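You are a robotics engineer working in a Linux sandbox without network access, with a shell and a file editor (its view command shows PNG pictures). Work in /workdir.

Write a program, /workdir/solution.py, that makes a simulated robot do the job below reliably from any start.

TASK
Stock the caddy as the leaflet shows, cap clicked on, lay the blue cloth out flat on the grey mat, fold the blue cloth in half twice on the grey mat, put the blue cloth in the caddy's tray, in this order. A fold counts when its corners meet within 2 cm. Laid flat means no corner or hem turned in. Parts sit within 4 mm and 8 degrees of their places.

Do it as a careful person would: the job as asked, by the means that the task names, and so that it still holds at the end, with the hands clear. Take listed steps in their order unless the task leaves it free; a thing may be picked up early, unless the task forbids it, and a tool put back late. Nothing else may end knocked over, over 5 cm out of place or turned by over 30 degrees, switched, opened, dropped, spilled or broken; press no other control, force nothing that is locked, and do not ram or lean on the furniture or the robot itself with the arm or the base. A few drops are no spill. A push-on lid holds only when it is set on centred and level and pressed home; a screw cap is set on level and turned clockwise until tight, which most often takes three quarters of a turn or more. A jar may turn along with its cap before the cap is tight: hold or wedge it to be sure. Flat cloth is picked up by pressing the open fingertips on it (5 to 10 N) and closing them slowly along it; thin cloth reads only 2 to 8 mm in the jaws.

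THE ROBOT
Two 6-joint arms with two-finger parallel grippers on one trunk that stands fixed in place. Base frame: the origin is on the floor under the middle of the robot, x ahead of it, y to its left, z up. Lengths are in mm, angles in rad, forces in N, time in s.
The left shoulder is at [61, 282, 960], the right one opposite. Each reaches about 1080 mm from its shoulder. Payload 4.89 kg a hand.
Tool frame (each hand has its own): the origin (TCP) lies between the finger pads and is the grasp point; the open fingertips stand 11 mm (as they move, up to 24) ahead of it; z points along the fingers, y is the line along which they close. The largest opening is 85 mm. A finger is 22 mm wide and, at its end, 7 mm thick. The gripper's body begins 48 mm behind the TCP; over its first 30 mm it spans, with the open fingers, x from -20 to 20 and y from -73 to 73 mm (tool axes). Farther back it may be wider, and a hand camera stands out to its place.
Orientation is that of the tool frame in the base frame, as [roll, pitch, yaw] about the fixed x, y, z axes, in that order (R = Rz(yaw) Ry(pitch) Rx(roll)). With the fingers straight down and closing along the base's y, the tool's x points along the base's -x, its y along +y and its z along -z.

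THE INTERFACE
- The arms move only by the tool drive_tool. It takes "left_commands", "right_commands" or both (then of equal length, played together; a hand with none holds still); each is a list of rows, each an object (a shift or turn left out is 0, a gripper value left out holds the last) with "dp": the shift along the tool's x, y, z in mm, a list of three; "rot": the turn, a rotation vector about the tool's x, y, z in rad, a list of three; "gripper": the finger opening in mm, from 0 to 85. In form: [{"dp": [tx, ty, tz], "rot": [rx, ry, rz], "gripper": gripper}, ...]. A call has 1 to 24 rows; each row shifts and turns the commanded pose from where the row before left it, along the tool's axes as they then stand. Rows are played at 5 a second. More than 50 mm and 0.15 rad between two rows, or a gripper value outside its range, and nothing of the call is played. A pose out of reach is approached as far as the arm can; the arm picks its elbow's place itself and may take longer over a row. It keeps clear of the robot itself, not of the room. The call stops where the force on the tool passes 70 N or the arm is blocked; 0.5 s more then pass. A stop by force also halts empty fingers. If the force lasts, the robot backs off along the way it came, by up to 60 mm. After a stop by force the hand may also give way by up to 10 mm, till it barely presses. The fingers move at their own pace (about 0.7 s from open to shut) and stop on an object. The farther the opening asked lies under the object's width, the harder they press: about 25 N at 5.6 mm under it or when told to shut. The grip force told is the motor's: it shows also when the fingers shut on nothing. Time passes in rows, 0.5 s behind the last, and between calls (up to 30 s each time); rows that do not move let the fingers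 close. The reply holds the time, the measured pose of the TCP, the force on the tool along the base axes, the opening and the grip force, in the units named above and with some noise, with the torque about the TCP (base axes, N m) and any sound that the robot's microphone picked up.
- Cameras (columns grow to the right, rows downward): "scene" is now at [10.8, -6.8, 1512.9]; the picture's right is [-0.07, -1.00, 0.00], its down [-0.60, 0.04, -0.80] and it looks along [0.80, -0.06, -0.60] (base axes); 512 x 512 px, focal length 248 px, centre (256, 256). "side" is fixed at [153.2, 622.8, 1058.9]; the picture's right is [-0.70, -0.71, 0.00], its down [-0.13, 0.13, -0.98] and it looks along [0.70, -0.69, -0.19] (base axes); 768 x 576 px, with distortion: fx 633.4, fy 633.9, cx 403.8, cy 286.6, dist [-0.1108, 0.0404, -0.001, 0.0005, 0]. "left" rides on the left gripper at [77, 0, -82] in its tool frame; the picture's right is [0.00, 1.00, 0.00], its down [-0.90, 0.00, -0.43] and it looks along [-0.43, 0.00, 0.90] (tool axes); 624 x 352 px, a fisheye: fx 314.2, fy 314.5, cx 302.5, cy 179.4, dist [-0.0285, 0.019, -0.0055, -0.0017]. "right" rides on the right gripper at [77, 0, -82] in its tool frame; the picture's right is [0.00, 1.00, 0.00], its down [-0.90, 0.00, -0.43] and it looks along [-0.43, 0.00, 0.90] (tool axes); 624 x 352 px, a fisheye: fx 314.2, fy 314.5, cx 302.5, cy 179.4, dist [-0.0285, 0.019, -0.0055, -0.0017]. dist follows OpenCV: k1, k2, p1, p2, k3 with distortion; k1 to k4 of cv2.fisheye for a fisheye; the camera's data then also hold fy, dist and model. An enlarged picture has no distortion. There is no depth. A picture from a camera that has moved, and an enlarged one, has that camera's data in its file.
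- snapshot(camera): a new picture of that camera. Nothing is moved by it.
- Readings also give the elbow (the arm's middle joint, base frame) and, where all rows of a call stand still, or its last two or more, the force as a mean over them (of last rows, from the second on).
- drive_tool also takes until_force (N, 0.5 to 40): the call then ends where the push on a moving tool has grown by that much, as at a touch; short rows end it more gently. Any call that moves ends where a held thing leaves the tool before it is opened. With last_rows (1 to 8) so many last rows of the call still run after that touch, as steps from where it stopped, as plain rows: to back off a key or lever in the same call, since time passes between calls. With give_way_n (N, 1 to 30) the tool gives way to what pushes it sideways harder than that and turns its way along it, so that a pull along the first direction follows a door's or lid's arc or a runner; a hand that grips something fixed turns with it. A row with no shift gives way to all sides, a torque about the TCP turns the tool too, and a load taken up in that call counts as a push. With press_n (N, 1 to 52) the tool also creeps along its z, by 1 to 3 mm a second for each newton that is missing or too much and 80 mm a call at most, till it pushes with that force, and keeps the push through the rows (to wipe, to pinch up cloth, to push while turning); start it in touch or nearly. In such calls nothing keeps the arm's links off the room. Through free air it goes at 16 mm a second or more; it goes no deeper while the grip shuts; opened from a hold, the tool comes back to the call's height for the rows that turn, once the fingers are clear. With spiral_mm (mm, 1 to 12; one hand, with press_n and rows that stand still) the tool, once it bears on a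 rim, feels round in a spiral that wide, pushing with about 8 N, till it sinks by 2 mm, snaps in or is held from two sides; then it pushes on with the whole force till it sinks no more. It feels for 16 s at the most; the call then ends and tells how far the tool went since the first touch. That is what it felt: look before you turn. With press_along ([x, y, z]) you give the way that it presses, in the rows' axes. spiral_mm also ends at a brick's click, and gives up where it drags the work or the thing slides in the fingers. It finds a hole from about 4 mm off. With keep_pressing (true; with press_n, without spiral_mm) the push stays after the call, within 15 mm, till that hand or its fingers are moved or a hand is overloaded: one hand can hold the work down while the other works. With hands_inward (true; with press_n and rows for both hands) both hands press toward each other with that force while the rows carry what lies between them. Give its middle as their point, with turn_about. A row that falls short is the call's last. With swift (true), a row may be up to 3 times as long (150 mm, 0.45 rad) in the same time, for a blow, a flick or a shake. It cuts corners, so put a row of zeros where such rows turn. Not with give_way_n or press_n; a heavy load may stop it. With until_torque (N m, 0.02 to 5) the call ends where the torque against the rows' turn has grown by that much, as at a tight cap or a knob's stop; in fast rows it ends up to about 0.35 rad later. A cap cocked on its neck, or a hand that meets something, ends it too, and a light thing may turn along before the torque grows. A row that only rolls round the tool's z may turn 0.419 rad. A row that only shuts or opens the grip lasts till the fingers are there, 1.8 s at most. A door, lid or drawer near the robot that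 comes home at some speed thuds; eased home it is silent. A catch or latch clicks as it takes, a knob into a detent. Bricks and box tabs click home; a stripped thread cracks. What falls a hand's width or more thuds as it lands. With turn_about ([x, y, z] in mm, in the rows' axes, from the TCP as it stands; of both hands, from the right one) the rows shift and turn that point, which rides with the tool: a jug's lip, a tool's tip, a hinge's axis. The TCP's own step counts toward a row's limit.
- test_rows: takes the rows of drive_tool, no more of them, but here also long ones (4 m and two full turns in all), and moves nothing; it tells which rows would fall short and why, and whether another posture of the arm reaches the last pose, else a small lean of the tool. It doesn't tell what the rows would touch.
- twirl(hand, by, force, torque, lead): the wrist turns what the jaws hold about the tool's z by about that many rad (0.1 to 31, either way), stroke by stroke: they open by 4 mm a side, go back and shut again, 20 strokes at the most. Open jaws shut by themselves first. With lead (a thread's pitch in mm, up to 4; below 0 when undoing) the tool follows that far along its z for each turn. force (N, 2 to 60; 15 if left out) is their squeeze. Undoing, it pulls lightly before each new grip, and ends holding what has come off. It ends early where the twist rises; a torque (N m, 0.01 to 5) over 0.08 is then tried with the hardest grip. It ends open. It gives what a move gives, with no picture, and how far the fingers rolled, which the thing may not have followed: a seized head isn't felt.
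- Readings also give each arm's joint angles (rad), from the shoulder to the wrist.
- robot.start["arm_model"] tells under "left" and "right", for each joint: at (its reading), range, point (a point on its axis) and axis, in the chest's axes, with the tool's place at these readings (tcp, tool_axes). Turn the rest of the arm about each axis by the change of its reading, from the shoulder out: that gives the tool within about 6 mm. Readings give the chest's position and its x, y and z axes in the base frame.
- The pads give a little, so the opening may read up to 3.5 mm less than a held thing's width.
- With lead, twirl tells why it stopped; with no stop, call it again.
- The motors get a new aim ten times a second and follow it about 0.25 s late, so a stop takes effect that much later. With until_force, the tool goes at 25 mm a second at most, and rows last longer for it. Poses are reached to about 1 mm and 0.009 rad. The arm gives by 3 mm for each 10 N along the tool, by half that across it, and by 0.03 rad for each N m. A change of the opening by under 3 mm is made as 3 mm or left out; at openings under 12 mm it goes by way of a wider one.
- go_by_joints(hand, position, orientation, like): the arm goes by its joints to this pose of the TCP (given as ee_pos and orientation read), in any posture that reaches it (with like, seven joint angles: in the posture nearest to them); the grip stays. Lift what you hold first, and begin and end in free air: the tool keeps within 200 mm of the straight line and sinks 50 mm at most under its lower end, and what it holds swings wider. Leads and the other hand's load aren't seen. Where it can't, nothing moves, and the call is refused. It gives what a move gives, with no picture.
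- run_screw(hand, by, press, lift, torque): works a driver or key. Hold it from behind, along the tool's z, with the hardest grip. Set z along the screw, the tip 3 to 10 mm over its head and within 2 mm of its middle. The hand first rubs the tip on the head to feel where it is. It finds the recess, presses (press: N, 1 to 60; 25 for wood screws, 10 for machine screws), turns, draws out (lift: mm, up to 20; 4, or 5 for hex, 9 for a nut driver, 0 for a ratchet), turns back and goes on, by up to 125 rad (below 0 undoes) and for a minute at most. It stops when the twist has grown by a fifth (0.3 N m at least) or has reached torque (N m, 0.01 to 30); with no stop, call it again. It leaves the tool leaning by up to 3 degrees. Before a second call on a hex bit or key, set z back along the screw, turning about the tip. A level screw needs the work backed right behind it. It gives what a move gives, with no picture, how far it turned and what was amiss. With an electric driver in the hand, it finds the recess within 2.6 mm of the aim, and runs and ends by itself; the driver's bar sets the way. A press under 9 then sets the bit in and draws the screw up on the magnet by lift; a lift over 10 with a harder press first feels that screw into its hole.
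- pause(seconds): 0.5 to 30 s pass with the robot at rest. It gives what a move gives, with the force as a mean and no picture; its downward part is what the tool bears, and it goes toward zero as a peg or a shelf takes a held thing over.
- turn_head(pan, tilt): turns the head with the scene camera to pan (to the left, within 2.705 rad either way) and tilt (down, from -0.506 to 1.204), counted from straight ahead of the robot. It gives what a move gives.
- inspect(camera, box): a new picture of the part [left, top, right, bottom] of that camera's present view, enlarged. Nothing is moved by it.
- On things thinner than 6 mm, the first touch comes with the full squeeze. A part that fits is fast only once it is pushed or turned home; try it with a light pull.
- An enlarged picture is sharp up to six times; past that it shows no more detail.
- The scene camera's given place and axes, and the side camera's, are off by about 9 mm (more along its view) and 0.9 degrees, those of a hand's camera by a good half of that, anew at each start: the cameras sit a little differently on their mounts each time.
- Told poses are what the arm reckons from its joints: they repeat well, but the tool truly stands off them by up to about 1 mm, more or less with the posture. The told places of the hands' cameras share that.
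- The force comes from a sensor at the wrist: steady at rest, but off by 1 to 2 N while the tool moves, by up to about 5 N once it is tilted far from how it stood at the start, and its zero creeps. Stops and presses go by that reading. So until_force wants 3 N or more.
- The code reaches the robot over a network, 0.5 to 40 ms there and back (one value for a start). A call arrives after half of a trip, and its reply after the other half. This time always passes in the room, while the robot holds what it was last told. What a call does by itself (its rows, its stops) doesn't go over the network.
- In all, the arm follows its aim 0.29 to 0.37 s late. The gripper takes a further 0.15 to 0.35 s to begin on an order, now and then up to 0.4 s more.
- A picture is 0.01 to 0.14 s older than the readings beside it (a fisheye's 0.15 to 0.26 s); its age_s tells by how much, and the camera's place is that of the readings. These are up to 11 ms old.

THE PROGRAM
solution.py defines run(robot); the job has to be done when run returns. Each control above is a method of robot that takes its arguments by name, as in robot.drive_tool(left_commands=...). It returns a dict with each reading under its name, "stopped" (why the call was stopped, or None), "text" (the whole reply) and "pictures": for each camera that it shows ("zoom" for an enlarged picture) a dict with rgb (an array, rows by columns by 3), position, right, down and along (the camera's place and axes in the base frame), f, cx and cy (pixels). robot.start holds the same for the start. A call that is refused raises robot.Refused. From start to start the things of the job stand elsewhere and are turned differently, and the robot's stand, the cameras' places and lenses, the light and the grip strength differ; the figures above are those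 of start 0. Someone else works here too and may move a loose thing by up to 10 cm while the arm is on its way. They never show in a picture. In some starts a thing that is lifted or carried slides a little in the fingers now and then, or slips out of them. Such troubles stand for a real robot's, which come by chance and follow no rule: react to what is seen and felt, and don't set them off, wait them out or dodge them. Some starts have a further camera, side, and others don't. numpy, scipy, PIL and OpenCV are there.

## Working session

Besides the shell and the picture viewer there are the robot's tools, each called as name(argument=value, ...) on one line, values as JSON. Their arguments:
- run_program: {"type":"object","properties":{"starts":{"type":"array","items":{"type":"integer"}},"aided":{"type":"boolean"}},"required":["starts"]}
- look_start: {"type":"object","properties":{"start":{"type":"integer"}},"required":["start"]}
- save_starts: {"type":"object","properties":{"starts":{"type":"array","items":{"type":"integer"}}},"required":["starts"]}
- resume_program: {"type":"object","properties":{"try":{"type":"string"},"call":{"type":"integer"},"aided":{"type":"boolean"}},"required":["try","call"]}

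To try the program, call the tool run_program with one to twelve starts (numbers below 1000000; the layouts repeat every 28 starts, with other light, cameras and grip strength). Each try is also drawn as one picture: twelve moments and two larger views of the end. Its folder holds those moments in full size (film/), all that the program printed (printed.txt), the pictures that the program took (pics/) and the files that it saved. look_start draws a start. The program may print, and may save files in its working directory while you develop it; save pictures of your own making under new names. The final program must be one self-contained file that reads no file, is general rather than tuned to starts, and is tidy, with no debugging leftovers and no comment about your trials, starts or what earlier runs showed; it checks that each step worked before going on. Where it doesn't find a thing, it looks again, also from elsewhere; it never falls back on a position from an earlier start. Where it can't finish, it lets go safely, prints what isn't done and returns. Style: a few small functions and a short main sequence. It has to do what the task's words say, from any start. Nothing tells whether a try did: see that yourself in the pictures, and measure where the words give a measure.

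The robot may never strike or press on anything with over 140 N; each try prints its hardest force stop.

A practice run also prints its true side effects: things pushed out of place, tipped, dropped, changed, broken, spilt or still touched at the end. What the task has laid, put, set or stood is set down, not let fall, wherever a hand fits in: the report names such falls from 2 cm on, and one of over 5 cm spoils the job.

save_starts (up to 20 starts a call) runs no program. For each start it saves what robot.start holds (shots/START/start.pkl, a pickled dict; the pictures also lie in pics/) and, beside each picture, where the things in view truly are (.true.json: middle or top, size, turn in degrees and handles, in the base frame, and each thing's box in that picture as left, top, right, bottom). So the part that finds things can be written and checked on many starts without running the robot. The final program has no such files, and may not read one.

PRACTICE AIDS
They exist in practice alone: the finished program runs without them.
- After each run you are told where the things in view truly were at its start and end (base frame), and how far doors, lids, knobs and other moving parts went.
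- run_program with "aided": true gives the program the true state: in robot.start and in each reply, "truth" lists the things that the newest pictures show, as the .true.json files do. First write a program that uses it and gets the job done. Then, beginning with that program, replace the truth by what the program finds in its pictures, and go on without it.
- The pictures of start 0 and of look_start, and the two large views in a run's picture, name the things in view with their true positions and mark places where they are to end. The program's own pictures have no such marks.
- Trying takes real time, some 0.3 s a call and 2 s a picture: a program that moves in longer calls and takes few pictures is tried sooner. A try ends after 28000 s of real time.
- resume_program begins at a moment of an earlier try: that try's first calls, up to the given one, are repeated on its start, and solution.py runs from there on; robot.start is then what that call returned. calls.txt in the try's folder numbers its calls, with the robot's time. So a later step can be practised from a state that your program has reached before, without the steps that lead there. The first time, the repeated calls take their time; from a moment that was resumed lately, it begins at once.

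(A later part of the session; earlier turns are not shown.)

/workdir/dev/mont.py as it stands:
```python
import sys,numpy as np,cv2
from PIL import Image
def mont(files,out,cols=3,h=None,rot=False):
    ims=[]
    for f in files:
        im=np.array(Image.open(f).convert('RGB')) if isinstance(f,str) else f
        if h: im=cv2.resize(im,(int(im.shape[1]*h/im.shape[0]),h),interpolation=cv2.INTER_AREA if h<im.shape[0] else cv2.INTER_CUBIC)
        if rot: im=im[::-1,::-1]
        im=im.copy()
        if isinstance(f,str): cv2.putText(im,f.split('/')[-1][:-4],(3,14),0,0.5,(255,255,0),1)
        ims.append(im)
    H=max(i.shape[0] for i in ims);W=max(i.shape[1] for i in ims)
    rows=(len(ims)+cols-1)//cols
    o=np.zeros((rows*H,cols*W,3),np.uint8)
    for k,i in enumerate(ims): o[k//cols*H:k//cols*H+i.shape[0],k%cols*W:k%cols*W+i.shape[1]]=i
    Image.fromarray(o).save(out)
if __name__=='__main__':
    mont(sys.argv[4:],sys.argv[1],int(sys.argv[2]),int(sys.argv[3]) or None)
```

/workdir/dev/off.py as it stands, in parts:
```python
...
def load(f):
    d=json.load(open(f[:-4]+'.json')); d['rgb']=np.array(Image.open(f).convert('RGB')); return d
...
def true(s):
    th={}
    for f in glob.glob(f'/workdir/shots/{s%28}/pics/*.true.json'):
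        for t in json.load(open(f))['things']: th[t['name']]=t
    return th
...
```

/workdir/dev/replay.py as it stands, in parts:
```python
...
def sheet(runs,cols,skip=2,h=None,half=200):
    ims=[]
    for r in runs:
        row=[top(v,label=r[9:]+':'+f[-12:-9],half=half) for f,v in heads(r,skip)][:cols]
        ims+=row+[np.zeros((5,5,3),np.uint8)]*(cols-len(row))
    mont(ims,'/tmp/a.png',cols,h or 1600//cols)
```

```bash
cd /workdir; cat src/50_room* src/60_stock*; cat dev/spy.py dev/replay.py dev/ed.py dev/off.py; cat /tmp/m1.py
```

```text
# ---------------------------------------------------------------- what is on the table

HOVER = 150.0                                   # TCP over the table, with the fingers clear of all parts


class Room:
    def __init__(self, mat, table):
        self.mat, self.table = mat, table
        self.level = mat.centre[2]
        self.caddy = None
        self.cloth = mat.centre                 # where the cloth was last seen or put
        self.lies = {}                          # where each loose part was last seen or put
        self.seated = []
        self.walls, self.heap = [], []          # balls for the leaflet, and for the cloth

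    def home(self, part):
        """Where a part belongs."""
        return Lie(placed(self.caddy, at_height(SOCKETS[part.socket], FLOOR + CAP_SEAT * (part is CAP))), UP)

    def balls(self, but=None, paint=None):
        """The parts and the sockets as balls; with a paint, only the pieces that have it."""
        lies = {**self.lies, **{part: self.home(part) for part in self.seated}}
        balls = [ball for part, lie in lies.items() if part is not but for ball in part.balls(lie, paint)]
        if paint in ("white", None):
            balls += [(*placed(self.caddy, at - UP * r), r) for at, (_, r) in zip(SOCKETS, SOCKET_RADII)]
        if paint is None:
            balls += [(*placed(self.caddy, top - UP * 4), 4) for top, _ in OUTLINE]
        return balls

    def level_at(self, p):
        """The height of what lies under a point: the table, or the caddy's floor."""
        x, y, _ = (p - self.caddy.centre) @ turn(UP * self.caddy.angle)
        return self.level + FLOOR * bool(-108 < x < 158 and abs(y) < 108)


def rest(rig, *hands):
    """Takes hands up and out of the head's view."""
    ways = {hand: rig.over(hand, rest_pose(hand), 940) for hand in hands or HANDS
            if np.linalg.norm(rig.pose(hand).p - rest_pose(hand).p) > 20}
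    for hand, way in ways.items():
        rig.move(hand, *way, step=48)


def camera_over(hand, target, height, yaws):
    """A pose in reach from which the hand's camera sees a point in the middle of its picture."""
    poses = []
    for lean in (0.0, 0.2, 0.4, 0.6):
        for yaw in yaws:
            R = facing_down(yaw, lean)
            sight = R @ unit([-0.3, 0, 1])
            poses.append(Pose(target + sight * height / sight[2] - R @ [77, 0, -82], R))
    return next((pose for pose in poses if slack(hand, pose) > 0 and pose.p[0] > 450), None)


def sightings(rig, room, first=None):
    """Yields views of the table, each with the middle and reach of the patch that it shows:
    from the head, and then from the hands."""
    patches = [room.mat.centre + [40, dy, 0] for dy in (400, 0, -400, 800, -800)]
    patches = [patch for patch in patches if within(room.table, patch) > 80]
    if first is not None:
        patches.sort(key=lambda patch: np.linalg.norm(patch - first))
    rest(rig)
    for patch in patches:
        yield rig.look("scene", at=grid(patch + UP * 20, 270, 270)), patch, 270
    for patch in patches:
        hand = "left" if patch[1] > 0 else "right"
        for yaw in (0.0, -SIDE[hand]):
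            pose = camera_over(hand, patch, 400, [yaw])
            if pose and rig.move(hand, *rig.over(hand, pose, room.level + 250), grip=85, exact=True):
                yield rig.look(hand), patch, 270
        rest(rig, hand)


def note_clutter(room, view, patch, reach):
    """Notes the cloth, and the foot of the standing leaflet, as things to keep clear of."""
    points = grid(patch + [60, 0, 0], (reach + 60, reach), 6)
    rgb = view.sample(points)
    on_mat = abs((points - room.mat.centre) @ turn(UP * room.mat.angle))[..., :2].max(-1) < MAT_SIDE / 2 + 8
    pale = ndimage.binary_closing((painted("white", rgb) > 0.3) & ~on_mat, iterations=2)
    pale = ndimage.binary_opening(pale, np.ones((25, 6)))
    foot = pale & ~np.roll(pale, 1, 0) & (np.linalg.norm(points - room.caddy.centre, axis=-1) > 210)
    heap = view.onto(points[opened(painted("blue", rgb) > 0.5, 3)][::3], room.level + 22)
    room.heap = [b for b in room.heap if abs(b[1] - patch[1]) > reach] + [np.r_[p, 10] for p in heap]
    room.walls = [b for b in room.walls if abs(b[1] - patch[1]) > reach] + \
                 [np.r_[p + UP * z, 4] for p in points[foot][::2] for z in range(10, 270, 30)]


def spot(room, part, view, near, reach, lying=False, needed=0.4):
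    """Looks for a loose part in one view and notes it; tells how well it fits there, or 0."""
    view = only_table(view, room.table, room.level, room.balls(but=part, paint=part.body))
    near = at_height(near, room.level_at(near))
    lie, score = find_standing(part, view, near, reach)
    if lying and score < 0.55:
        fallen, fit = find_lying(part, view, near, reach)
        lie, score = (fallen, fit) if fit > score + 0.15 else (lie, score)
    trace("spot", part.name, lie, score)
    if score > needed:
        room.lies[part] = lie
    return score * (score > needed)


def survey(rig, room):
    """Looks over the table till all loose parts are found; the clearest sight of each counts."""
    fits = {part: 0.4 for part in SEARCH_ORDER if part not in room.seated}
    room.lies.clear()
    for view, patch, reach in sightings(rig, room):
        from_head = view.position[0] < 300
        if from_head:
            note_clutter(room, view, patch, reach)
        for part, fit in fits.items():
            if fit < 0.55:
                fits[part] = spot(room, part, view, patch, reach, lying=True, needed=fit) or fit
        if min(fits.values()) > (0.55 if from_head else 0.4):
            return


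def survey_caddy(rig, room):
    first = room.caddy.centre if room.caddy else room.mat.centre - [0, 400, 0]
    for view, patch, reach in sightings(rig, room, first):
        caddy, score = find_caddy(view, patch, reach)
        trace("caddy", caddy, score)
        if score > 0.6:
            room.caddy = caddy
            return
    raise Trouble("the caddy is not found")


def touch_table(rig, hand, spot):
    """The table's height, felt with the shut fingertips."""
    start = Pose(spot + UP * (tip_ahead(0) + 45), facing_down(0))
    rig.move(hand, *rig.over(hand, start, spot[2] + 220), grip=0)
    for depth, step in ((100, 5), (8, 1)):
        rig.move(hand, raised(rig.pose(hand), -depth), step=step, until_force=4)
        if not rig.reading["stopped"]:
            raise Trouble("the table is not felt")
        level = rig.pose(hand).p[2] - tip_ahead(0) + 0.3 * max(0, rig.reading[hand + "_wrist_force"][2])
        rig.move(hand, raised(rig.pose(hand), 4))
    return level


def get_bearings(rig):
    """Finds the mat and the table's height, and by them how the three cameras truly sit."""
    rest(rig)
    for pan, tilt in ((-0.05, 0.72), (0.3, 0.6), (-0.4, 0.6), (0, 0.95)):
        rig.turn_head(pan, tilt)
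        mat = guess_mat(rig.lens("scene"))
        if mat is not None:
            break
    else:
        raise Trouble("the mat is not found")
    overview = rig.look("scene", at=grid(mat.centre, 270, 270))
    _, mat, _ = calibrate([overview], mat, [100, 100, 50, 0.3], (3, 0.005))
    mat = Place(at_height(mat.centre, touch_table(rig, "right", placed(mat, (-80, -60, 0)))), mat.angle)
    found = []
    for hand in ("right", "left"):
        views, s = [], SIDE[hand]
        for dx, dy, height, yaw in ((-90, 0, 290, 0), (-150, -120, 165, 1.57), (-150, 160, 165, -1.57),
                                    (30, 150, 165, -2.6), (40, 140, 165, 0)):
            pose = Pose(placed(mat, (dx, s * dy, height)), facing_down(s * yaw))
            if slack(hand, pose) > 0 and rig.move(hand, *rig.over(hand, pose, mat.centre[2] + HOVER), grip=85, exact=True):
                views.append(rig.look(hand))
        rest(rig, hand)
        rig.mounts[hand], place, support = calibrate(views, mat, [50, 50, 0.3, 0.1], (5, 0.009))
        trace("calib", hand, rig.mounts[hand], place, support)
        if support < 100:
            raise Trouble("the mat's edges are not seen")
        found.append(place)
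        rig.gains[hand] = white_balance(views[0], place)
    mat = Place(at_height(np.mean([place.centre for place in found], 0), mat.centre[2]),
                np.mean([place.angle for place in found]))
    rig.mounts["scene"], _, _ = calibrate([overview], mat, [0.3, 0.3, 0.3, 0.001], (9, 0.016))
    rig.gains["scene"] = white_balance(overview, mat)
    return Room(mat, find_table(rig.lens("scene"), mat.centre[2]))
# ---------------------------------------------------------------- stocking the caddy

Hold = namedtuple("Hold", "hand part lie")      # a part in a hand, and its lie in the tool's frame
YAWS = np.arange(-10, 11) * np.pi / 12
LEANS = (0, 0.3, 0.55, 0.8, 1.0, -0.3, -0.55, -0.8, -1.0)


def hand_boxes(opening):
    """One half (y > 0) of the gripper and its camera, as low and high corners in the tool's frame."""
    w = opening / 2
    return np.array([[-11, w, 8, 11, w + 9, 24], [-12, w, -14, 12, w + 17, 8], [-20, w, -48, 20, 45 + 0.7 * w, -14],
                     [-20, 0, -90, 20, 76, -46], [-42, 0, -260, 42, 42, -85], [40, 0, -125, 100, 35, -75],
                     [-52, 0, -125, 0, 30, -78]]).reshape(-1, 2, 3)


def lowest_points(pose, opening):
    """The height of the lowest point of each of the hand's boxes."""
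    up = pose.R[2] * [1, -np.sign(pose.R[2, 1]), 1]
    return pose.p[2] + (hand_boxes(opening) * up).min(1).sum(-1)


def clearance(pose, opening, balls):
    """How far the hand stays from some balls as it comes straight down to a pose."""
    if not len(balls):
        return np.inf
    balls, boxes = np.asarray(balls), hand_boxes(opening)
    local = (balls[:, :3] - pose.p - UP * np.arange(0, 81, 20)[:, None, None]) @ pose.R
    local[..., 1] = abs(local[..., 1])
    outside = np.maximum(boxes[:, 0] - local[..., None, :], local[..., None, :] - boxes[:, 1]).clip(0)
    return (np.linalg.norm(outside, axis=-1) - balls[:, 3:]).min()


def roomiest(room, hand, part, choices):
    """Of (pose, cost) choices for handling a part, the one in reach that keeps best clear of things."""
    opening, best, least = part.width + 18, None, np.inf
    hard = room.balls(but=part) + room.walls
    for pose, cost in choices:
        hover = Pose(at_height(pose.p, max(room.level + HOVER, pose.p[2] + 60)), pose.R)
        if cost - 25 > least or min(slack(hand, pose), slack(hand, hover)) < 0 or abs(yaw_of(pose.R)) > 2.65:
            continue
        free = min(clearance(pose, opening, hard), lowest_points(pose, opening)[2:].min() - room.level - 5)
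        cost -= min(free, 15) + min(clearance(pose, opening, room.heap), 10)
        if free > 3 and cost < least:
            best, least = pose, cost
    return best


def plan_grasp(rig, room, hand, part, leans):
    """A pose for taking a part; the leans are counted from the part's axis."""
    lie = room.lies[part]
    frame = turn(UP * angle_of(lie.axis)) @ turn([0, np.arccos(lie.axis[2]), 0])
    point, choices = lie.foot + lie.axis * part.hold_at, []
    for lean in leans:
        for yaw in YAWS if lie.axis[2] > 0.9 else (0, np.pi):
            R = frame @ facing_down(yaw, lean)
            pose = Pose(point - 8 * R[:, 2], R)
            sunk = room.level_at(point) + 2.5 - lowest_points(pose, part.width + 18)[0]
            twist = abs(yaw_of(R) - yaw_of(rig.pose(hand).R))
            if sunk < 18:
                choices.append((raised(pose, max(sunk, 0)), 8 * abs(lean) + 3 * (lean < 0) + 2 * twist))
    return roomiest(room, hand, part, choices)


def upright_poses(hold, foot, yaws):
    """Poses of the hand that stand the held part on a point."""
    across = np.array([0.0, 1.0, 0.0])
    R = np.array([np.cross(across, hold.lie.axis), across, hold.lie.axis])
    return [Pose(foot - turn(UP * yaw) @ R @ hold.lie.foot, turn(UP * yaw) @ R) for yaw in yaws]


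def close_look(rig, room, hand, part):
    """Finds a part, and its neighbours, with the camera of the hand that hovers over it."""
    lie, wide = room.lies[part], rig.look(hand)
    near = lie.foot + lie.axis * part.hold_at
    for other, place in list(room.lies.items()):
        if other is not part and place.axis[2] > 0.9 and np.linalg.norm(place.foot - lie.foot) < 200:
            if not spot(room, other, wide, place.foot, 6):
                spot(room, other, wide, place.foot, 110, needed=0.6)
    view = rig.look(hand, at=grid(near, 65, 65))
    return (lie.axis[2] > 0.9 and spot(room, part, view, near, 9) or spot(room, part, view, near, 50, lying=True)
            or spot(room, part, wide, near, 150, lying=True))


def take(rig, room, hand, part, leans):
    """Grips a part; returns the hold, or None if the part has to be looked for again."""
    opening, hover = part.width + 18, None
    rest(rig, *(other for other in HANDS if other != hand))
    for _ in range(4):
        grasp = plan_grasp(rig, room, hand, part, leans)
        if grasp is None:
            return None
        last, hover = hover, Pose(at_height(grasp.p, room.level + HOVER), grasp.R)
        if last and np.linalg.norm(last.p - hover.p) < 12 and np.allclose(last.R, hover.R, atol=0.3):
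            break
        rig.move(hand, *rig.over(hand, hover, hover.p[2]), grip=opening, exact=True)
        if not close_look(rig, room, hand, part):
            return None
    else:
        return None
    trace("grasp", hand, part.name, grasp.p, yaw_of(grasp.R), grasp.R[2])
    rig.move(hand, hover, exact=True)
    if rig.move(hand, grasp, step=5, until_force=8, exact=True):
        rig.grip([hand], 0)
        if 0.65 * part.width < rig.width(hand) < part.width + 3:
            now, lie = rig.pose(hand), room.lies.pop(part)
            return Hold(hand, part, Lie((lie.foot - now.p) @ now.R * [1, 0, 1], unit(lie.axis @ now.R * [1, 0, 1])))
    let_go(rig, room, hand, opening)
    return None


def let_go(rig, room, hand, opening):
    rig.grip([hand], opening)
    now = rig.pose(hand)
    rig.move(hand, raised(now, 30), Pose(at_height(now.p, max(room.level + HOVER, now.p[2] + 60)), now.R),
             step=20, exact=True)


def holding(rig, hold):
    return rig.width(hold.hand) > 0.6 * hold.part.width and "left the tool" not in str(rig.reading["stopped"])


def lowest_way(room, hold, pose):
    """A pose, raised till the held part and the hand are clear of the table and of what stands on it."""
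    things = np.array(room.balls() + room.heap)
    own = np.array(hold.part.balls(Lie(pose.p + pose.R @ hold.lie.foot, pose.R @ hold.lie.axis)))
    least = room.level + 10 - min((own[:, 2] - own[:, 3]).min(), lowest_points(pose, hold.part.width).min())
    for dz in np.arange(max(least, 0), 200, 5):
        gaps = np.linalg.norm(own[:, None, :3] + UP * dz - things[:, :3], axis=-1) - own[:, 3:] - things[:, 3]
        if gaps.min() > 10 and clearance(raised(pose, dz), hold.part.width, things) > 4:
            break
    return raised(pose, dz)


def carry(rig, room, hold, *goals):
    """Carries a part through poses, no higher than the things on the way need; tells whether it is still held."""
    stops = [rig.pose(hold.hand), *goals]
    way = [lowest_way(room, hold, between(a, b, t)) for a, b in zip(stops, stops[1:])
           for t in np.linspace(0, 1, 2 + int(np.linalg.norm(b.p - a.p) / 20 + abs(yaw_of(b.R) - yaw_of(a.R)) / 0.3))]
    heights = ndimage.maximum_filter1d([pose.p[2] for pose in way], 3)
    rig.move(hold.hand, *(Pose(at_height(pose.p, z), pose.R) for pose, z in zip(way, heights)), step=22, exact=True)
    return holding(rig, hold)


def lower(rig, hold, goal, force):
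    """Lowers the held part till it touches; tells how far over the goal that was, or None if it is lost."""
    rig.move(hold.hand, Pose(at_height(goal.p, rig.pose(hold.hand).p[2]), goal.R), exact=True)
    if holding(rig, hold):
        rig.move(hold.hand, raised(goal, -12 - 0.6 * force), step=5, until_force=force)
    return rig.pose(hold.hand).p[2] - goal.p[2] if holding(rig, hold) else None


def free_spot(room):
    """A place on the mat that both hands reach, well away from the other parts."""
    spots = [placed(room.mat, (dx, dy, 0)) for dx in (-40, -120, 20) for dy in (20, -70, 110)]
    things = np.array([ball[:3] for ball in room.balls() + room.heap])
    return max(spots, key=lambda p: min(100, np.linalg.norm((things - p)[:, :2], axis=1).min()))


def stand_on_mat(rig, room, hold):
    """Stands the held part on the mat and lets go; tells whether it got there."""
    foot, now = free_spot(room), rig.pose(hold.hand)
    choices = [(pose, abs(yaw_of(pose.R) - yaw_of(now.R))) for pose in upright_poses(hold, foot, YAWS)]
    goal = roomiest(room, hold.hand, hold.part, choices) or max(choices, key=lambda c: slack(hold.hand, c[0]))[0]
    arrived = carry(rig, room, hold, goal) and lower(rig, hold, goal, 4) is not None
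    trace("stand", arrived, rig.pose(hold.hand).p - goal.p)
    room.lies[hold.part] = Lie(foot, UP)
    let_go(rig, room, hold.hand, hold.part.width + 18)
    return arrived


def over_socket(rig, room, part):
    """Brings the empty right hand over a part's place, and returns a close view of it."""
    foot = room.home(part).foot
    pose = Pose(at_height(foot, room.level + HOVER + 15), facing_down(room.caddy.angle + np.pi / 2))
    rest(rig, "left")
    rig.move("right", *rig.over("right", pose, pose.p[2]), grip=70, exact=True)
    return rig.look("right", at=[foot + UP * z + dxy for z in (0, 100) for dxy in grid(0, 35, 35)])


def measure_socket(rig, room, part):
    """Measures closely where a part has to go: its socket's rim or, for the cap, the cleaner."""
    for _ in range(3):
        view, foot = over_socket(rig, room, part), room.home(CLEANER).foot
        if part is CAP:
            lie, score = find_standing(CLEANER, view, foot, 12)
            centre = room.caddy.centre + lie.foot - foot
        else:
            centre, score = climb(lambda at, margin: rims_match(view, at, room.caddy.angle, margin, [part.socket]),
                                  room.caddy.centre, ((15, 1.5, 2.0), (1.5, 0.25, 0.8)))
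        trace("socket", part.name, centre, score)
        if score > (0.35 if part is CAP else 0.55):
            room.caddy = Place(centre, room.caddy.angle)
            return True
        survey_caddy(rig, room)
    return False


def follow_caddy(rig, room):
    """Tells whether the right hand's camera shows the caddy clearly elsewhere, and if so notes its new place."""
    view = rig.look("right")
    caddy, score = fit_caddy(view, room.caddy, 120)
    old = outline_match(view, room.caddy.centre[None], room.caddy.angle, 6)[0]
    trace("follow", caddy, score, old)
    moved = score > max(0.6, old + 0.2)
    if moved:
        room.caddy = caddy
    return moved


def push_home(rig, hold, goal):
    """Lowers a part into its socket, or the cap onto the cleaner, feeling for the way in if need be."""
    cap, hand, rig.sounds = hold.part is CAP, hold.hand, ""
    gap = lower(rig, hold, goal, 8)
    trace("gap", gap)
    if gap is not None and gap > (6 if cap else 14) and not rig.heard_click():
        rig.drive({hand: [{}, {}]}, press_n=9, spiral_mm=5)
        gap = rig.pose(hand).p[2] - goal.p[2] if holding(rig, hold) else None
        trace("gap after spiral", gap)
    if gap is None or gap > 14 or not cap:
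        return gap is not None and gap <= 14
    for force in (20, 30):
        if not rig.heard_click():
            rig.move(hand, raised(rig.pose(hand), -force), step=2, until_force=force)
    rig.move(hand, raised(rig.pose(hand), goal.p[2] - rig.pose(hand).p[2]), step=2, until_force=10)
    return rig.heard_click()


def seat(rig, room, hold):
    """Takes the held part to its place in the caddy; where that fails, it goes back on the mat."""
    for _ in range(3):
        foot, yaws = room.home(hold.part).foot, [room.caddy.angle + np.pi / 2]
        goal, = upright_poses(hold, foot, yaws)
        before, = upright_poses(hold, at_height(foot, room.level) - 70 * heading(room.caddy.angle), yaws)
        if not carry(rig, room, hold, before):
            break
        if not follow_caddy(rig, room):
            if carry(rig, room, hold, goal) and push_home(rig, hold, goal):
                let_go(rig, room, hold.hand, hold.part.width + 14)
                return True
            break
    if holding(rig, hold):
        stand_on_mat(rig, room, hold)
    else:
        let_go(rig, room, hold.hand, hold.part.width + 14)
    return False


def is_home(room, part, view):
    """Tells whether a view shows a part in its place."""
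    foot = room.home(part).foot
    lie, score = find_standing(part, view, foot, 12)
    trace("home", part.name, lie.foot - foot, score)
    return score > 0.25 and np.linalg.norm(lie.foot - foot) < 6


def fetch(rig, room, part):
    """Moves a part, or else the nearest one that is in its way, to the middle of the mat."""
    foot = room.lies[part].foot
    distances = {other: np.linalg.norm(lie.foot - foot) for other, lie in room.lies.items()}
    for mover in sorted((other for other in distances if distances[other] < 150), key=distances.get):
        leans = [lean for lean in LEANS if abs(lean) >= mover.lean]
        for hand in HANDS if room.lies[mover].foot[1] > 0 else HANDS[::-1]:
            if plan_grasp(rig, room, hand, mover, leans):
                hold = take(rig, room, hand, mover, leans)
                return hold is not None and stand_on_mat(rig, room, hold)
    return False


def stock_part(rig, room, part):
    """Brings one part to its place; what the right hand can't take as it stands goes by way of the mat."""
    for _ in range(10):
        if part not in room.lies:
            went_well = False
        elif room.lies[part].axis[2] > 0.9 and np.linalg.norm(room.lies[part].foot - room.home(part).foot) < 10:
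            del room.lies[part]
            return room.seated.append(part)
        elif room.lies[part].axis[2] > 0.9 and plan_grasp(rig, room, "right", part, [part.lean]):
            hold = measure_socket(rig, room, part) and take(rig, room, "right", part, [part.lean])
            if hold and seat(rig, room, hold) and is_home(room, part, over_socket(rig, room, part)):
                return room.seated.append(part)
            went_well = False
        else:
            went_well = fetch(rig, room, part)
        if not went_well:
            survey_caddy(rig, room)
            survey(rig, room)
    raise Trouble("the " + part.name + " is not in its place")


def stock_caddy(rig, room):
    survey_caddy(rig, room)
    survey(rig, room)
    for part in LEAFLET_ORDER:
        stock_part(rig, room, part)

# ---------------------------------------------------------------- dev only
import time as _time, pickle as _pickle, traceback as _tb, sys as _sys
np.set_printoptions(precision=2, suppress=True, linewidth=200)
_LOG = []
def _fmt(a):
    if isinstance(a, (float, np.floating)): return f"{a:.3f}"
    if isinstance(a, tuple): return "(" + ", ".join(_fmt(x) for x in a) + ")"
    return str(a)
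def trace(*a):
    with open("log.txt", "a") as f: f.write("## " + " ".join(_fmt(x) for x in a) + "\n")
class Spy:
    def __init__(s, robot):
        s.r = robot; s.start = robot.start; s.Refused = robot.Refused; s.n = 0; s.truth = {}
        open("log.txt", "w").close(); s.note(robot.start)
    def note(s, r):
        out = ""
        for t in r.get("truth", []) or []:
            key = [t.get(k) for k in ("centre", "tilt", "own_corners", "lies_open", "top_z") if k in t]
            if s.truth.get(t["name"], [None])[0] != key and key: out += f"      T {t['name']} {key}\n"
            s.truth[t["name"]] = (key, t)
        return out
    def __getattr__(s, name):
        def call(**kw):
            s.n += 1
            r = getattr(s.r, name)(**kw)
            line = f"{s.n} {r.get('time_s')} {name[:5]} " + " ".join(f"{k.replace('_commands', '')}={len(v) if 'commands' in k else v}" for k, v in kw.items())
            for h in ("left", "right"):
                if h + "_commands" in kw or kw.get("hand") == h:
                    line += f" {h[0]}{r[h+'_ee_pos']} F{r[h+'_wrist_force']} w{r[h+'_gripper_width']} g{r[h+'_grasp_force']}"
            if name not in ("snapshot", "inspect"):
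                note = r["text"].split("time_s")[0].strip()
                extra = {k: v for k, v in r.items() if k not in s.start and k != "truth" and "joints allow" not in k and "mean force" not in k}
                if note or r["stopped"] or extra: line += f" !! {(r['stopped'] or '')[:110]} | {note.replace(r['stopped'] or '@', '')} {extra or ''}"
            with open("log.txt", "a") as f: f.write(line + "\n" + s.note(r))
            return r
        return call
import re
def mounts(run):
    for l in open(f'/workdir/runs/{run}/log.txt'):
        if l.startswith('## table'):
            m=[np.array(eval(x)) for x in re.findall(r'\[[^\]]*,[^\]]*\]',l)]
            return dict(zip(('scene','left','right'),m))
def view(run,f,cam=None):
    d=load(f if '/' in f else f'/workdir/runs/{run}/pics/{f}.png'); m=mounts(run)
    return View(d,m[cam or ('scene' if d['position'][0]<100 else 'left' if f.endswith('left.png') or f.endswith('left') else 'right')])
def gains(run):
    for l in open(f'/workdir/runs/{run}/log.txt'):
        if l.startswith('## gains'): return {k:np.array(v) for k,v in eval(l[9:]).items()}
    return dict.fromkeys(('scene','left','right'),1.0)
def heads(run,skip=2):
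    out=[]
    for f in pics(run,'zoom'):
        d=load(f)
        if d['position'][0]<100: out.append((f,View(d,mounts(run)['scene'],gains(run)['scene'])))
    return out[skip:]
def top(v,c=None,half=200,label=None,step=1.):
    if c is None:
        o=cloth_outline(v,np.array([800.,50,740]),450)
        c=np.array([800.,-30,740]) if o is None else (o.min(0)+o.max(0))/2
    im=np.nan_to_num(v.sample(grid(c,half,step))).clip(0,255).astype(np.uint8)[::-1,::-1].copy()
    if label: cv2.putText(im,label,(3,16),0,0.6,(255,255,0),2)
    return im
def sheet(runs,cols,skip=2,h=None,half=200):
    ims=[]
    for r in runs:
        row=[top(v,label=r[9:]+':'+f[-12:-9],half=half) for f,v in heads(r,skip)][:cols]
        ims+=row+[np.zeros((5,5,3),np.uint8)]*(cols-len(row))
    mont(ims,'/tmp/a.png',cols,h or 1600//cols)
def sub(f,a,b,n=1):
    f='/workdir/src/'+f if '/' not in f else f
    s=open(f).read(); assert s.count(a)==n,(f,a,s.count(a)); open(f,'w').write(s.replace(a,b))
def cut(f,a,b,new):
    f='/workdir/src/'+f if '/' not in f else f
    s=open(f).read(); i=s.index(a); j=s.index(b,i) if b else len(s); open(f,'w').write(s[:i]+new+s[j:])
import sys,glob,json,os,pickle,time
sys.path.insert(0,'/workdir/dev')
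from mont import mont
from PIL import Image
for f in sorted(glob.glob('/workdir/src/*.py')): exec(compile(open(f).read(),f,'exec'))
def load(f):
    d=json.load(open(f[:-4]+'.json')); d['rgb']=np.array(Image.open(f).convert('RGB')); return d
def pics(run,cam): return [f for f in sorted(glob.glob(f'/workdir/runs/{run}/pics/*_{cam}.png')) if '/000_' not in f]
def true(s):
    th={}
    for f in glob.glob(f'/workdir/shots/{s%28}/pics/*.true.json'):
        for t in json.load(open(f))['things']: th[t['name']]=t
    return th
def trace(*a): pass
np.set_printoptions(precision=2,suppress=True,linewidth=200)
Z=np.zeros(6)
def run(robot):
    rig = Rig(Spy(robot))
    try:
        room = get_bearings(rig)
        trace("table", room.table.reshape(-1, 2).min(0), room.table.reshape(-1, 2).max(0), rig.mounts["scene"].round(5).tolist(), rig.mounts["left"].round(5).tolist(), rig.mounts["right"].round(5).tolist())
        stock_caddy(rig, room)
        rest(rig)
        view = rig.look("scene", at=grid(room.caddy.centre + [80, 0, 40], 170, 170))
        trace(fit_caddy(view, room.caddy, 9), [is_home(room, part, view) for part in LEAFLET_ORDER])
        print("done", rig.reading["time_s"])
    except Trouble as e:
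        print("trouble", e)
```

```bash
cd /workdir; cat src/30_calib* src/40_parts* src/45_caddy*; ls runs | tail -30
```

```text
# ---------------------------------------------------------------- the mat, and the cameras' true seats

def warmth(rgb):
    """Above 0.2 on the wooden table, near or under 0 on grey, white and blue things."""
    return (rgb[..., 0] - rgb[..., 2]) / (rgb.sum(-1) + 12)


def find_table(view, level):
    """The outline of the wooden top in the head's picture."""
    points = grid(np.array([900.0, 0.0, level]), (600, 900), 4)
    wood = largest(ndimage.binary_closing(opened(warmth(view.sample(points)) > 0.17, 3), iterations=6))
    return cv2.convexHull(points[wood][:, :2].astype(np.float32)) if wood.sum() > 1000 else None


def within(outline, p):
    """How far a point lies inside an outline."""
    return cv2.pointPolygonTest(outline, (float(p[0]), float(p[1])), True)


def guess_mat(view):
    """The mat in the head's picture: the big dark grey square within the wooden top."""
    level = 750.0
    table = find_table(view, level)
    if table is None:
        return None
    points = grid(np.array([900.0, 0.0, level]), (600, 900), 4)
    rgb = np.nan_to_num(view.sample(points))
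    corners = ((table - points[0, 0, :2]) / 4)[..., ::-1].astype(np.int32)
    on_table = cv2.fillConvexPoly(np.zeros(points.shape[:2], np.uint8), corners, 1) > 0
    dark = rgb[..., 0] < np.median(rgb[on_table & (warmth(rgb) > 0.17), 0])
    grey = largest(opened(on_table & dark & (abs(warmth(rgb)) < 0.14), 11))
    if grey.sum() < 2000:
        return None
    corners = cv2.boxPoints(cv2.minAreaRect(points[grey][:, :2].astype(np.float32)))
    scale = MAT_SIDE / (np.sqrt(grey.sum()) * 4)
    if not 0.75 < scale < 1.35:
        return None
    centre = view.position + (at_height(corners.mean(0), level) - view.position) * scale
    return Place(centre, wrap(angle_of(corners[1] - corners[0]), np.pi / 2))


def white_balance(view, mat):
    """Colour gains that give the mat its true, slightly cool grey."""
    grey = np.nanmedian(view.sample(grid(mat.centre, 130, 10)), (0, 1))
    return grey[1] * np.array([0.97, 1.0, 1.08]) / grey


def mat_edges(view, mat, reach):
    """Points of the mat's edges in one view, as sight lines in the camera's axes, with their sides."""
    sides = np.repeat(np.arange(4), 38)
    out = np.array([heading(mat.angle + k * np.pi / 2) for k in sides])
    along = np.tile(np.linspace(-0.46, 0.46, 38) * MAT_SIDE, 4)
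    points = mat.centre + out * MAT_SIDE / 2 + np.cross(UP, out) * along[:, None]
    steps = np.arange(-reach - 6, reach + 6.1, 0.5)
    rgb = view.sample(points[:, None] + out[:, None] * steps[:, None])
    rays, found = [], []
    for k in np.flatnonzero(np.isfinite(rgb).all((1, 2))):
        red = rgb[k, :, 0] - rgb[k, :, 2]
        i = 12 + np.argmax(ndimage.gaussian_filter1d(red, 3, order=1)[12:-12])
        inner, outer = rgb[k, i - 12:i - 7].mean(0), rgb[k, i + 8:i + 13].mean(0)
        if abs(warmth(inner)) < 0.14 and warmth(outer) - warmth(inner) > 0.15 and inner.sum() > 0.3 * outer.sum():
            low, high = inner[0] - inner[2], outer[0] - outer[2]
            edge = steps[i] - 0.5 * np.sum((red[i - 8:i + 9] - low) / (high - low) - 0.5)
            rays.append(unit(points[k] + out[k] * edge - view.position) @ view.axes)
            found.append(sides[k])
    return np.reshape(rays, (-1, 3)), np.array(found, int)


def calibrate(views, mat, mat_doubt, mount_doubt):
    """Fits one camera's seat and the mat's place to its edges in several views.
    Returns the mount, the mat and the number of edge points that fit."""
    prior = np.r_[np.zeros(6), mat.centre, mat.angle, 0.0]
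    doubt = np.r_[np.repeat(mount_doubt, 3), mat_doubt, 0.3]

    def misfit(x, edges):
        errors = [3 * (x - prior) / doubt]
        for view, (rays, sides) in zip(views, edges):
            view.seat(x[:6])
            points = view.onto(view.position + rays @ view.axes.T, x[8])
            out = np.array([heading(x[9] + k * np.pi / 2) for k in range(4)])[sides]
            gap = np.sum((points - x[6:9]) * out, -1) - MAT_SIDE / 2
            errors.append((gap / view.pixel_size(points) - x[10]) / 0.5)
        return errors

    def robust(x, edges):
        first, *rest = misfit(x, edges)
        rest = np.concatenate(rest)
        return np.r_[first, np.sign(rest) * np.sqrt(softness ** 2 * np.log1p((rest / softness) ** 2))]

    x = prior.copy()
    for reach, softness in ((40, 12.0), (12, 4.0), (4, 1.5)):
        for view in views:
            view.seat(x[:6])
        edges = [mat_edges(view, Place(x[6:9], x[9]), reach) for view in views]
        x = least_squares(robust, x, x_scale=doubt, args=(edges,)).x
    return x[:6], Place(x[6:9], x[9]), int(np.sum(abs(np.concatenate(misfit(x, edges)[1:])) < 3))
# ---------------------------------------------------------------- finding the parts

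Lie = namedtuple("Lie", "foot axis")            # the middle of a part's foot, and its axis from there


class Part:
    """A round part. `shape` lists its pieces as (paint, heights, radii, ends), where ends names the
    rims that show: f at the foot, t on top, o all round a bright top."""

    def __init__(self, name, shape, hold_at, socket, lean=0.0):
        self.name, self.shape, self.hold_at, self.socket, self.lean = name, shape, hold_at, socket, lean
        self.heights = np.concatenate([piece[1] for piece in shape]).astype(float)
        self.radii = np.concatenate([piece[2] for piece in shape]).astype(float)
        self.height = self.heights[-1]
        self.body = next(paint for paint, z, _, _ in shape if z[0] <= hold_at <= z[-1])
        self.width = 2 * self.radius(hold_at)
        rows = []
        for paint, z, r, ends in shape:
            for h in np.arange(z[0] + 3, z[-1] - 2, 4.0):
                slope = np.interp(h - 0.5, z, r) - np.interp(h + 0.5, z, r)
                rows.append((paint, h, np.interp(h, z, r), slope, np.nan))
            rims = {"f": [(0, -1)], "t": [(-1, 1)], "o": [(-1, 1), (-1, -1)]}
            for i, slope in (rim for end in ends for rim in rims[end]):
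                rows += [(paint, z[i], r[i], slope, spread) for spread in (0.3, 0.6, 0.85, 0.98)]
        self.paints = np.array([row[0] for row in rows])
        self.rows = np.array([row[1:] for row in rows])

    def radius(self, height):
        return np.interp(height, self.heights, self.radii)

    def outline(self, axis, sight, rows):
        """Points of the outline's two sides seen along sight lines, from the foot, and their outward directions."""
        z, r, slope, spread = self.rows[rows].T[..., None]
        sight = sight[:, None]
        across = unit(np.cross(axis, sight) + 1e-9)
        away = np.cross(across, axis)
        lean = -slope * (sight @ axis / np.maximum(np.sum(sight * away, -1), 1e-6))[..., None]
        c = np.where(np.isnan(spread), np.clip(lean, -1, 1), spread * np.sign(lean))
        out = np.array([c * away + side * np.sqrt(1 - c * c) * across for side in (1, -1)])
        normal = out + slope * axis
        normal -= sight * np.sum(normal * sight, -1, keepdims=True)
        return z * axis + r * out, unit(normal + 1e-9)

    def balls(self, lie, paint=None):
        """The part, or its pieces of one paint, as balls: rows of x, y, z and radius."""
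        return [(*(lie.foot + h * lie.axis), np.interp(h, z, r)) for own, z, r, _ in self.shape
                if paint in (own, None) for h in np.linspace(z[0] + 3, z[-1] - 3, 2 + (z[-1] - z[0]) // 10)]

    def lying(self, angle):
        """How it lies on its side, counted from the table under the place where it is held."""
        slant = (self.radii.max() - self.radii[0]) / self.heights[np.argmax(self.radii)].clip(40)
        axis = unit(heading(angle) + UP * slant)
        return Lie(UP * self.radii[0] - at_height(axis * self.hold_at, 0), axis)


CLEANER = Part("screen cleaner", [("teal", [0, 62, 72], [14.8, 14.8, 11], "f"), ("white", [72, 82], [9.2, 9.2], ""),
                                  ("white", [82, 91], [6, 6], "o")], hold_at=47, socket=0)
CAP = Part("sprayer cap", [("white", [0, 26], [12.5, 12.5], "fo")], hold_at=18, socket=0)
BLOWER = Part("dust blower", [("black", [0, 22], [11.7, 11.7], "f"),
                              ("red", [22, 32, 48, 64, 74, 78], [10, 20, 23.7, 20, 10.5, 8], ""),
                              ("black", [78, 112], [4.5, 1.5], "t")], hold_at=48, socket=1, lean=0.55)
BRUSH = Part("lens brush", [("black", [0, 58], [7, 7], "f"), ("any", [58, 70, 86, 94], [7, 6, 8.7, 6], "")],
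             hold_at=48, socket=2)
SWABS = Part("swab tube", [("yellow", [0, 70], [10, 10], "f"), ("white", [70, 82], [10.5, 10.5], "o")],
             hold_at=64, socket=3)
LEAFLET_ORDER = (CLEANER, CAP, BLOWER, BRUSH, SWABS)
SEARCH_ORDER = (BLOWER, CLEANER, SWABS, BRUSH, CAP)


def ramp(x, none, full):
    return np.clip((x - none) / (full - none), 0, 1)


def tones(rgb):
    """Red against green, blue against green, and brightness, all as logarithms."""
    r, g, b = np.moveaxis(np.log(rgb + 4), -1, 0)
    return r - g, b - g, np.log(rgb.sum(-1) + 12)


def painted(paint, rgb):
    red, blue, _ = tones(rgb)
    if paint == "teal":
        return ramp(red, -0.2, -0.5) * ramp(blue, 0.35, 0.15)
    if paint == "blue":
        return ramp(blue - red, 0.35, 0.6) * ramp(blue, 0.12, 0.24)
    if paint == "red":
        return ramp(red, 0.7, 1.05)
    if paint == "yellow":
        return ramp(-blue - 1.5 * red, 0.2, 0.6) * ramp(red, -0.3, -0.15)
    if paint == "white":
        return ramp(abs(red), 0.3, 0.15) * ramp(abs(blue), 0.35, 0.2)
    return ramp(abs(red - 0.15), 0.55, 0.35) * ramp(blue, 0.45, 0.25)


def contrast(paint, inner, outer):
    """How much an edge looks like that of a thing of this paint, from 0 to 1."""
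    if paint not in ("white", "black", "any"):
        return np.maximum(painted(paint, inner) - painted(paint, outer), 0)
    redder, bluer, brighter = np.subtract(tones(inner), tones(outer))
    if paint == "any":
        return ramp(abs(redder - bluer) + abs(brighter), 0.1, 0.6)
    return painted(paint, inner) * (ramp(brighter, 0.05, 0.6) if paint == "white" else ramp(brighter, -0.15, -0.65))


def match(part, view, feet, axis, margin):
    """How well the part's outline fits the picture, for each place of its foot, from 0 to 1."""
    def fit(feet, rows):
        middle = feet + axis * part.height / 2
        points, normals = part.outline(axis, unit(middle - view.position), rows)
        normals = normals * np.maximum(margin, view.pixel_size(middle))[:, None, None]
        inner, outer = (view.sample(feet[:, None] + points + sign * normals) for sign in (-1, 1))
        total = 0
        for paint in np.unique(part.paints[rows]):
            mine = part.paints[rows] == paint
            sides = np.nan_to_num(contrast(paint, inner[:, :, mine], outer[:, :, mine]))
            total = total + (sides.mean(0) + sides.min(0)).sum(-1) / 2
        return total / len(part.paints[rows])

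    if len(feet) <= 300:
        return fit(feet, slice(None))
    body = np.flatnonzero(np.isnan(part.rows[:, 3]) & (part.paints == part.body))
    likely = np.argsort(fit(feet, body[[0, len(body) // 2, -2]]))[-300:]
    scores = np.zeros(len(feet))
    scores[likely] = fit(feet[likely], slice(None))
    return scores


def climb(score, start, stages):
    """Finds the best level point near `start`, on ever finer grids: stages of (reach, step, margin)."""
    for reach, step, margin in stages:
        points = grid(start, reach, step).reshape(-1, 3)
        scores = score(points, margin)
        start = points[np.argmax(scores)]
    return start, scores.max()


def only_table(view, table, level, balls):
    """The view with some balls, and all beside the table, blanked out."""
    rim = [at_height(p, level) for a, b in zip(table[:, 0], np.roll(table[:, 0], -1, 0)) for p in np.linspace(a, b, 20)]
    shape = view.project(np.array(rim)).clip(-9999, 9999).astype(np.int32)
    inside = cv2.fillPoly(np.zeros(view.rgb.shape[:2], np.uint8), [shape], 1)
    view = copy.copy(view)
    view.rgb = np.where(inside[..., None], view.rgb, np.float32(np.nan))
    for *middle, radius in balls:
        size = (radius + 3) / view.pixel_size(middle)
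        cv2.circle(view.rgb, view.project(middle).clip(-999, 9999).astype(int), int(size), (np.nan,) * 3, -1)
    return view


FINE = ((3, 1, 1.5), (1, 0.25, 1.0))


def find_standing(part, view, near, reach):
    foot, score = climb(lambda feet, margin: match(part, view, feet, UP, margin), near, ((reach, 3, 2.5), *FINE))
    return Lie(foot, UP), score


def find_lying(part, view, near, reach):
    def search(near, angles, stages):
        found = []
        for angle in angles:
            lie = part.lying(angle)
            found.append((*climb(lambda at, margin: match(part, view, at + lie.foot, lie.axis, margin), near, stages), angle))
        return max(found, key=lambda item: item[1])

    near, _, angle = search(near, np.arange(0, 2 * np.pi, np.pi / 12), ((reach, 6, 4.0),))
    near, score, angle = search(near, angle + np.arange(-0.2, 0.21, 0.04), ((6, 2, 2.5), *FINE))
    lie = part.lying(angle)
    return Lie(near + lie.foot, lie.axis), score
# ---------------------------------------------------------------- finding the caddy

# The caddy's own frame: the origin is on the table under the middle of the tray, the sockets lie along +x.
TRAY_SIDE, FLOOR, WALL, RIM = 210.0, 4.0, 22.0, 26.0
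CAP_SEAT = 72.0                                 # the cap's mouth over the cleaner's foot
SOCKETS = np.array([[133, 82, RIM], [133, 20, RIM], [133, -36, RIM], [133, -85, RIM]])
SOCKET_RADII = ((16, 20.5), (13, 17.3), (8, 12.2), (11, 15.2))
OUTLINE = np.array([edge for t in np.linspace(-90, 90, 9) for edge in (     # points of its top, and the way out
    [(-108, t, WALL), (-1, 0, 0)], [(158, t, FLOOR), (1, 0, 0)], [(t, -108, WALL), (0, -1, 0)], [(t, 108, WALL), (0, 1, 0)])])


def rims_match(view, centres, angle, margin, sockets=range(4)):
    """How well the sockets' bright rims fit the picture, for each place of the caddy, from 0 to 1."""
    ring = np.array([heading(a) for a in np.linspace(0, 2 * np.pi, 20, endpoint=False)])
    total = 0
    for socket in sockets:
        middle = centres[:, None] + turn(UP * angle) @ SOCKETS[socket]
        for radius, out in zip(SOCKET_RADII[socket], (-1, 1)):
            rim, beside = (view.sample(middle + ring * (radius + out * d)) for d in (-min(margin, 2), margin))
            total = total + np.nansum(contrast("white", rim, beside), -1)
    return total / (2 * len(ring) * len(sockets))


def outline_match(view, centres, angle, margin):
    """How well the caddy's outline fits the picture, for each place of the caddy, from 0 to 1."""
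    tops, out = np.moveaxis(OUTLINE @ turn(UP * angle).T, 1, 0)
    points = centres[:, None] + tops
    points[np.sum((view.position - points) * out, -1) > 0, 2] = centres[0, 2]
    margin = max(margin, 2 * view.pixel_size(centres[0]))
    inner, outer = (view.sample(points + out * d) for d in (-margin, margin))
    edges = np.maximum(painted("white", inner) - painted("white", outer), contrast("white", inner, outer))
    return np.nansum(edges, -1) / np.maximum(np.isfinite(edges).sum(-1), 30)


def fit_caddy(view, caddy, reach):
    """The caddy's place by its outline, and how well that fits."""
    near, angle = caddy
    stages = [(np.arange(-3, 4) * 0.015, (9, 1.5, 3.0)), (np.arange(-2, 3) * 0.004, (1.5, 0.5, 1.5))]
    for turns, stage in [(np.arange(-8, 9) * 0.06, (reach, 8, 8.0))] * (reach > 9) + stages:
        found = [(*climb(lambda at, margin: outline_match(view, at, a, margin), near, [stage]), a) for a in angle + turns]
        near, score, angle = max(found, key=lambda item: item[1] - 0.1 * abs(item[2] - angle))
    return Place(near, angle), score


def find_caddy(view, near, reach):
    """The caddy in a wide view: a white square of the tray's size with the sockets along one side."""
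    points = grid(near + UP * 12, reach, 3)
    rgb = np.nan_to_num(view.sample(points))
    pale = painted("white", rgb) > 0.5
    bright = pale & (rgb[..., 2] > 0.7 * np.percentile(rgb[pale, 2], 90)) if pale.any() else pale
    count, labels = cv2.connectedComponents(opened(bright, 21).astype(np.uint8))
    found = []
    for k in range(1, count):
        box = cv2.minAreaRect(points[labels == k][:, :2].astype(np.float32))
        if all(0.7 < side / TRAY_SIDE < 1.3 for side in box[1]):
            corners = cv2.boxPoints(box)
            found += [fit_caddy(view, Place(at_height(box[0], near[2]), angle_of(corners[i] - corners[i - 1])), 32)
                      for i in range(4)]
    return max(found, key=lambda item: item[1] + rims_match(view, item[0].centre[None], item[0].angle, 3)[0],
               default=(None, 0.0))
013_start0
013_start1
013_start12
013_start2
013_start20
013_start23
013_start3
013_start4
013_start5
013_start6
013_start7
013_start8
014_start0
014_start12
014_start13
014_start14
014_start15
014_start16
014_start2
014_start3
014_start4
014_start5
014_start6
014_start7
015_start1
015_start12
015_start16
015_start22
015_start4
015_start9
```

```bash
cd /workdir; cat > /tmp/s.py <<'E'
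exec(open('/workdir/dev/off.py').read()); exec(open('/workdir/dev/replay.py').read())
sheet(['015_start1','015_start12','015_start16','015_start9','015_start4','015_start22'],7,half=230)
E
python3 /tmp/s.py; grep -h "T " runs/015_start12/log.txt | grep -i cloth | head -8; python3 -c "
import json,glob
for t in json.load(open('/workdir/shots/0/pics/000_scene.true.json'))['things']:
    if 'cloth' in t['name']: print(t)
"
```

```text
      T blue cloth [[756.0, 257.0, 757.0], [[801.0, 354.0, 741.0], [755.0, 279.0, 741.0], [644.0, 172.0, 741.0], [820.0, 243.0, 741.0]], 0.21, 790.0]
      T blue cloth [[756.0, 257.0, 757.0], [[801.0, 354.0, 741.0], [755.0, 279.0, 741.0], [644.0, 171.0, 741.0], [820.0, 243.0, 741.0]], 0.2, 790.0]
      T blue cloth [[754.0, 255.0, 757.0], [[800.0, 353.0, 741.0], [755.0, 279.0, 741.0], [648.0, 168.0, 751.0], [818.0, 245.0, 741.0]], 0.2, 789.0]
      T blue cloth [[748.0, -24.0, 974.0], [[721.0, -12.0, 790.0], [767.0, -44.0, 878.0], [693.0, 21.0, 1139.0], [721.0, -60.0, 944.0]], 0.09, 1157.0]
      T blue cloth [[720.0, 195.0, 752.0], [[696.0, 26.0, 741.0], [761.0, 97.0, 742.0], [686.0, 356.0, 757.0], [814.0, 168.0, 741.0]], 0.41, 790.0]
      T blue cloth [[727.0, 255.0, 747.0], [[674.0, 85.0, 741.0], [754.0, 152.0, 743.0], [676.0, 422.0, 743.0], [842.0, 227.0, 741.0]], 0.47, 766.0]
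      T blue cloth [[727.0, 255.0, 747.0], [[675.0, 86.0, 741.0], [754.0, 152.0, 743.0], [676.0, 422.0, 743.0], [842.0, 227.0, 741.0]], 0.47, 765.0]
      T blue cloth [[727.0, 255.0, 746.0], [[675.0, 86.0, 741.0], [754.0, 152.0, 743.0], [676.0, 422.0, 743.0], [842.0, 227.0, 741.0]], 0.47, 765.0]
{'name': 'blue cloth', 'centre': [756.0, 256.0, 757.0], 'corners': [[779.0, 172.0, 755.0], [801.0, 354.0, 741.0], [746.0, 356.0, 755.0], [644.0, 172.0, 741.0]], 'top_z': 790.0, 'own_corners': [[801.0, 354.0, 741.0], [755.0, 279.0, 741.0], [644.0, 172.0, 741.0], [820.0, 243.0, 741.0]], 'lies_open': 0.21, 'box': [156, 282, 207, 316]}
```

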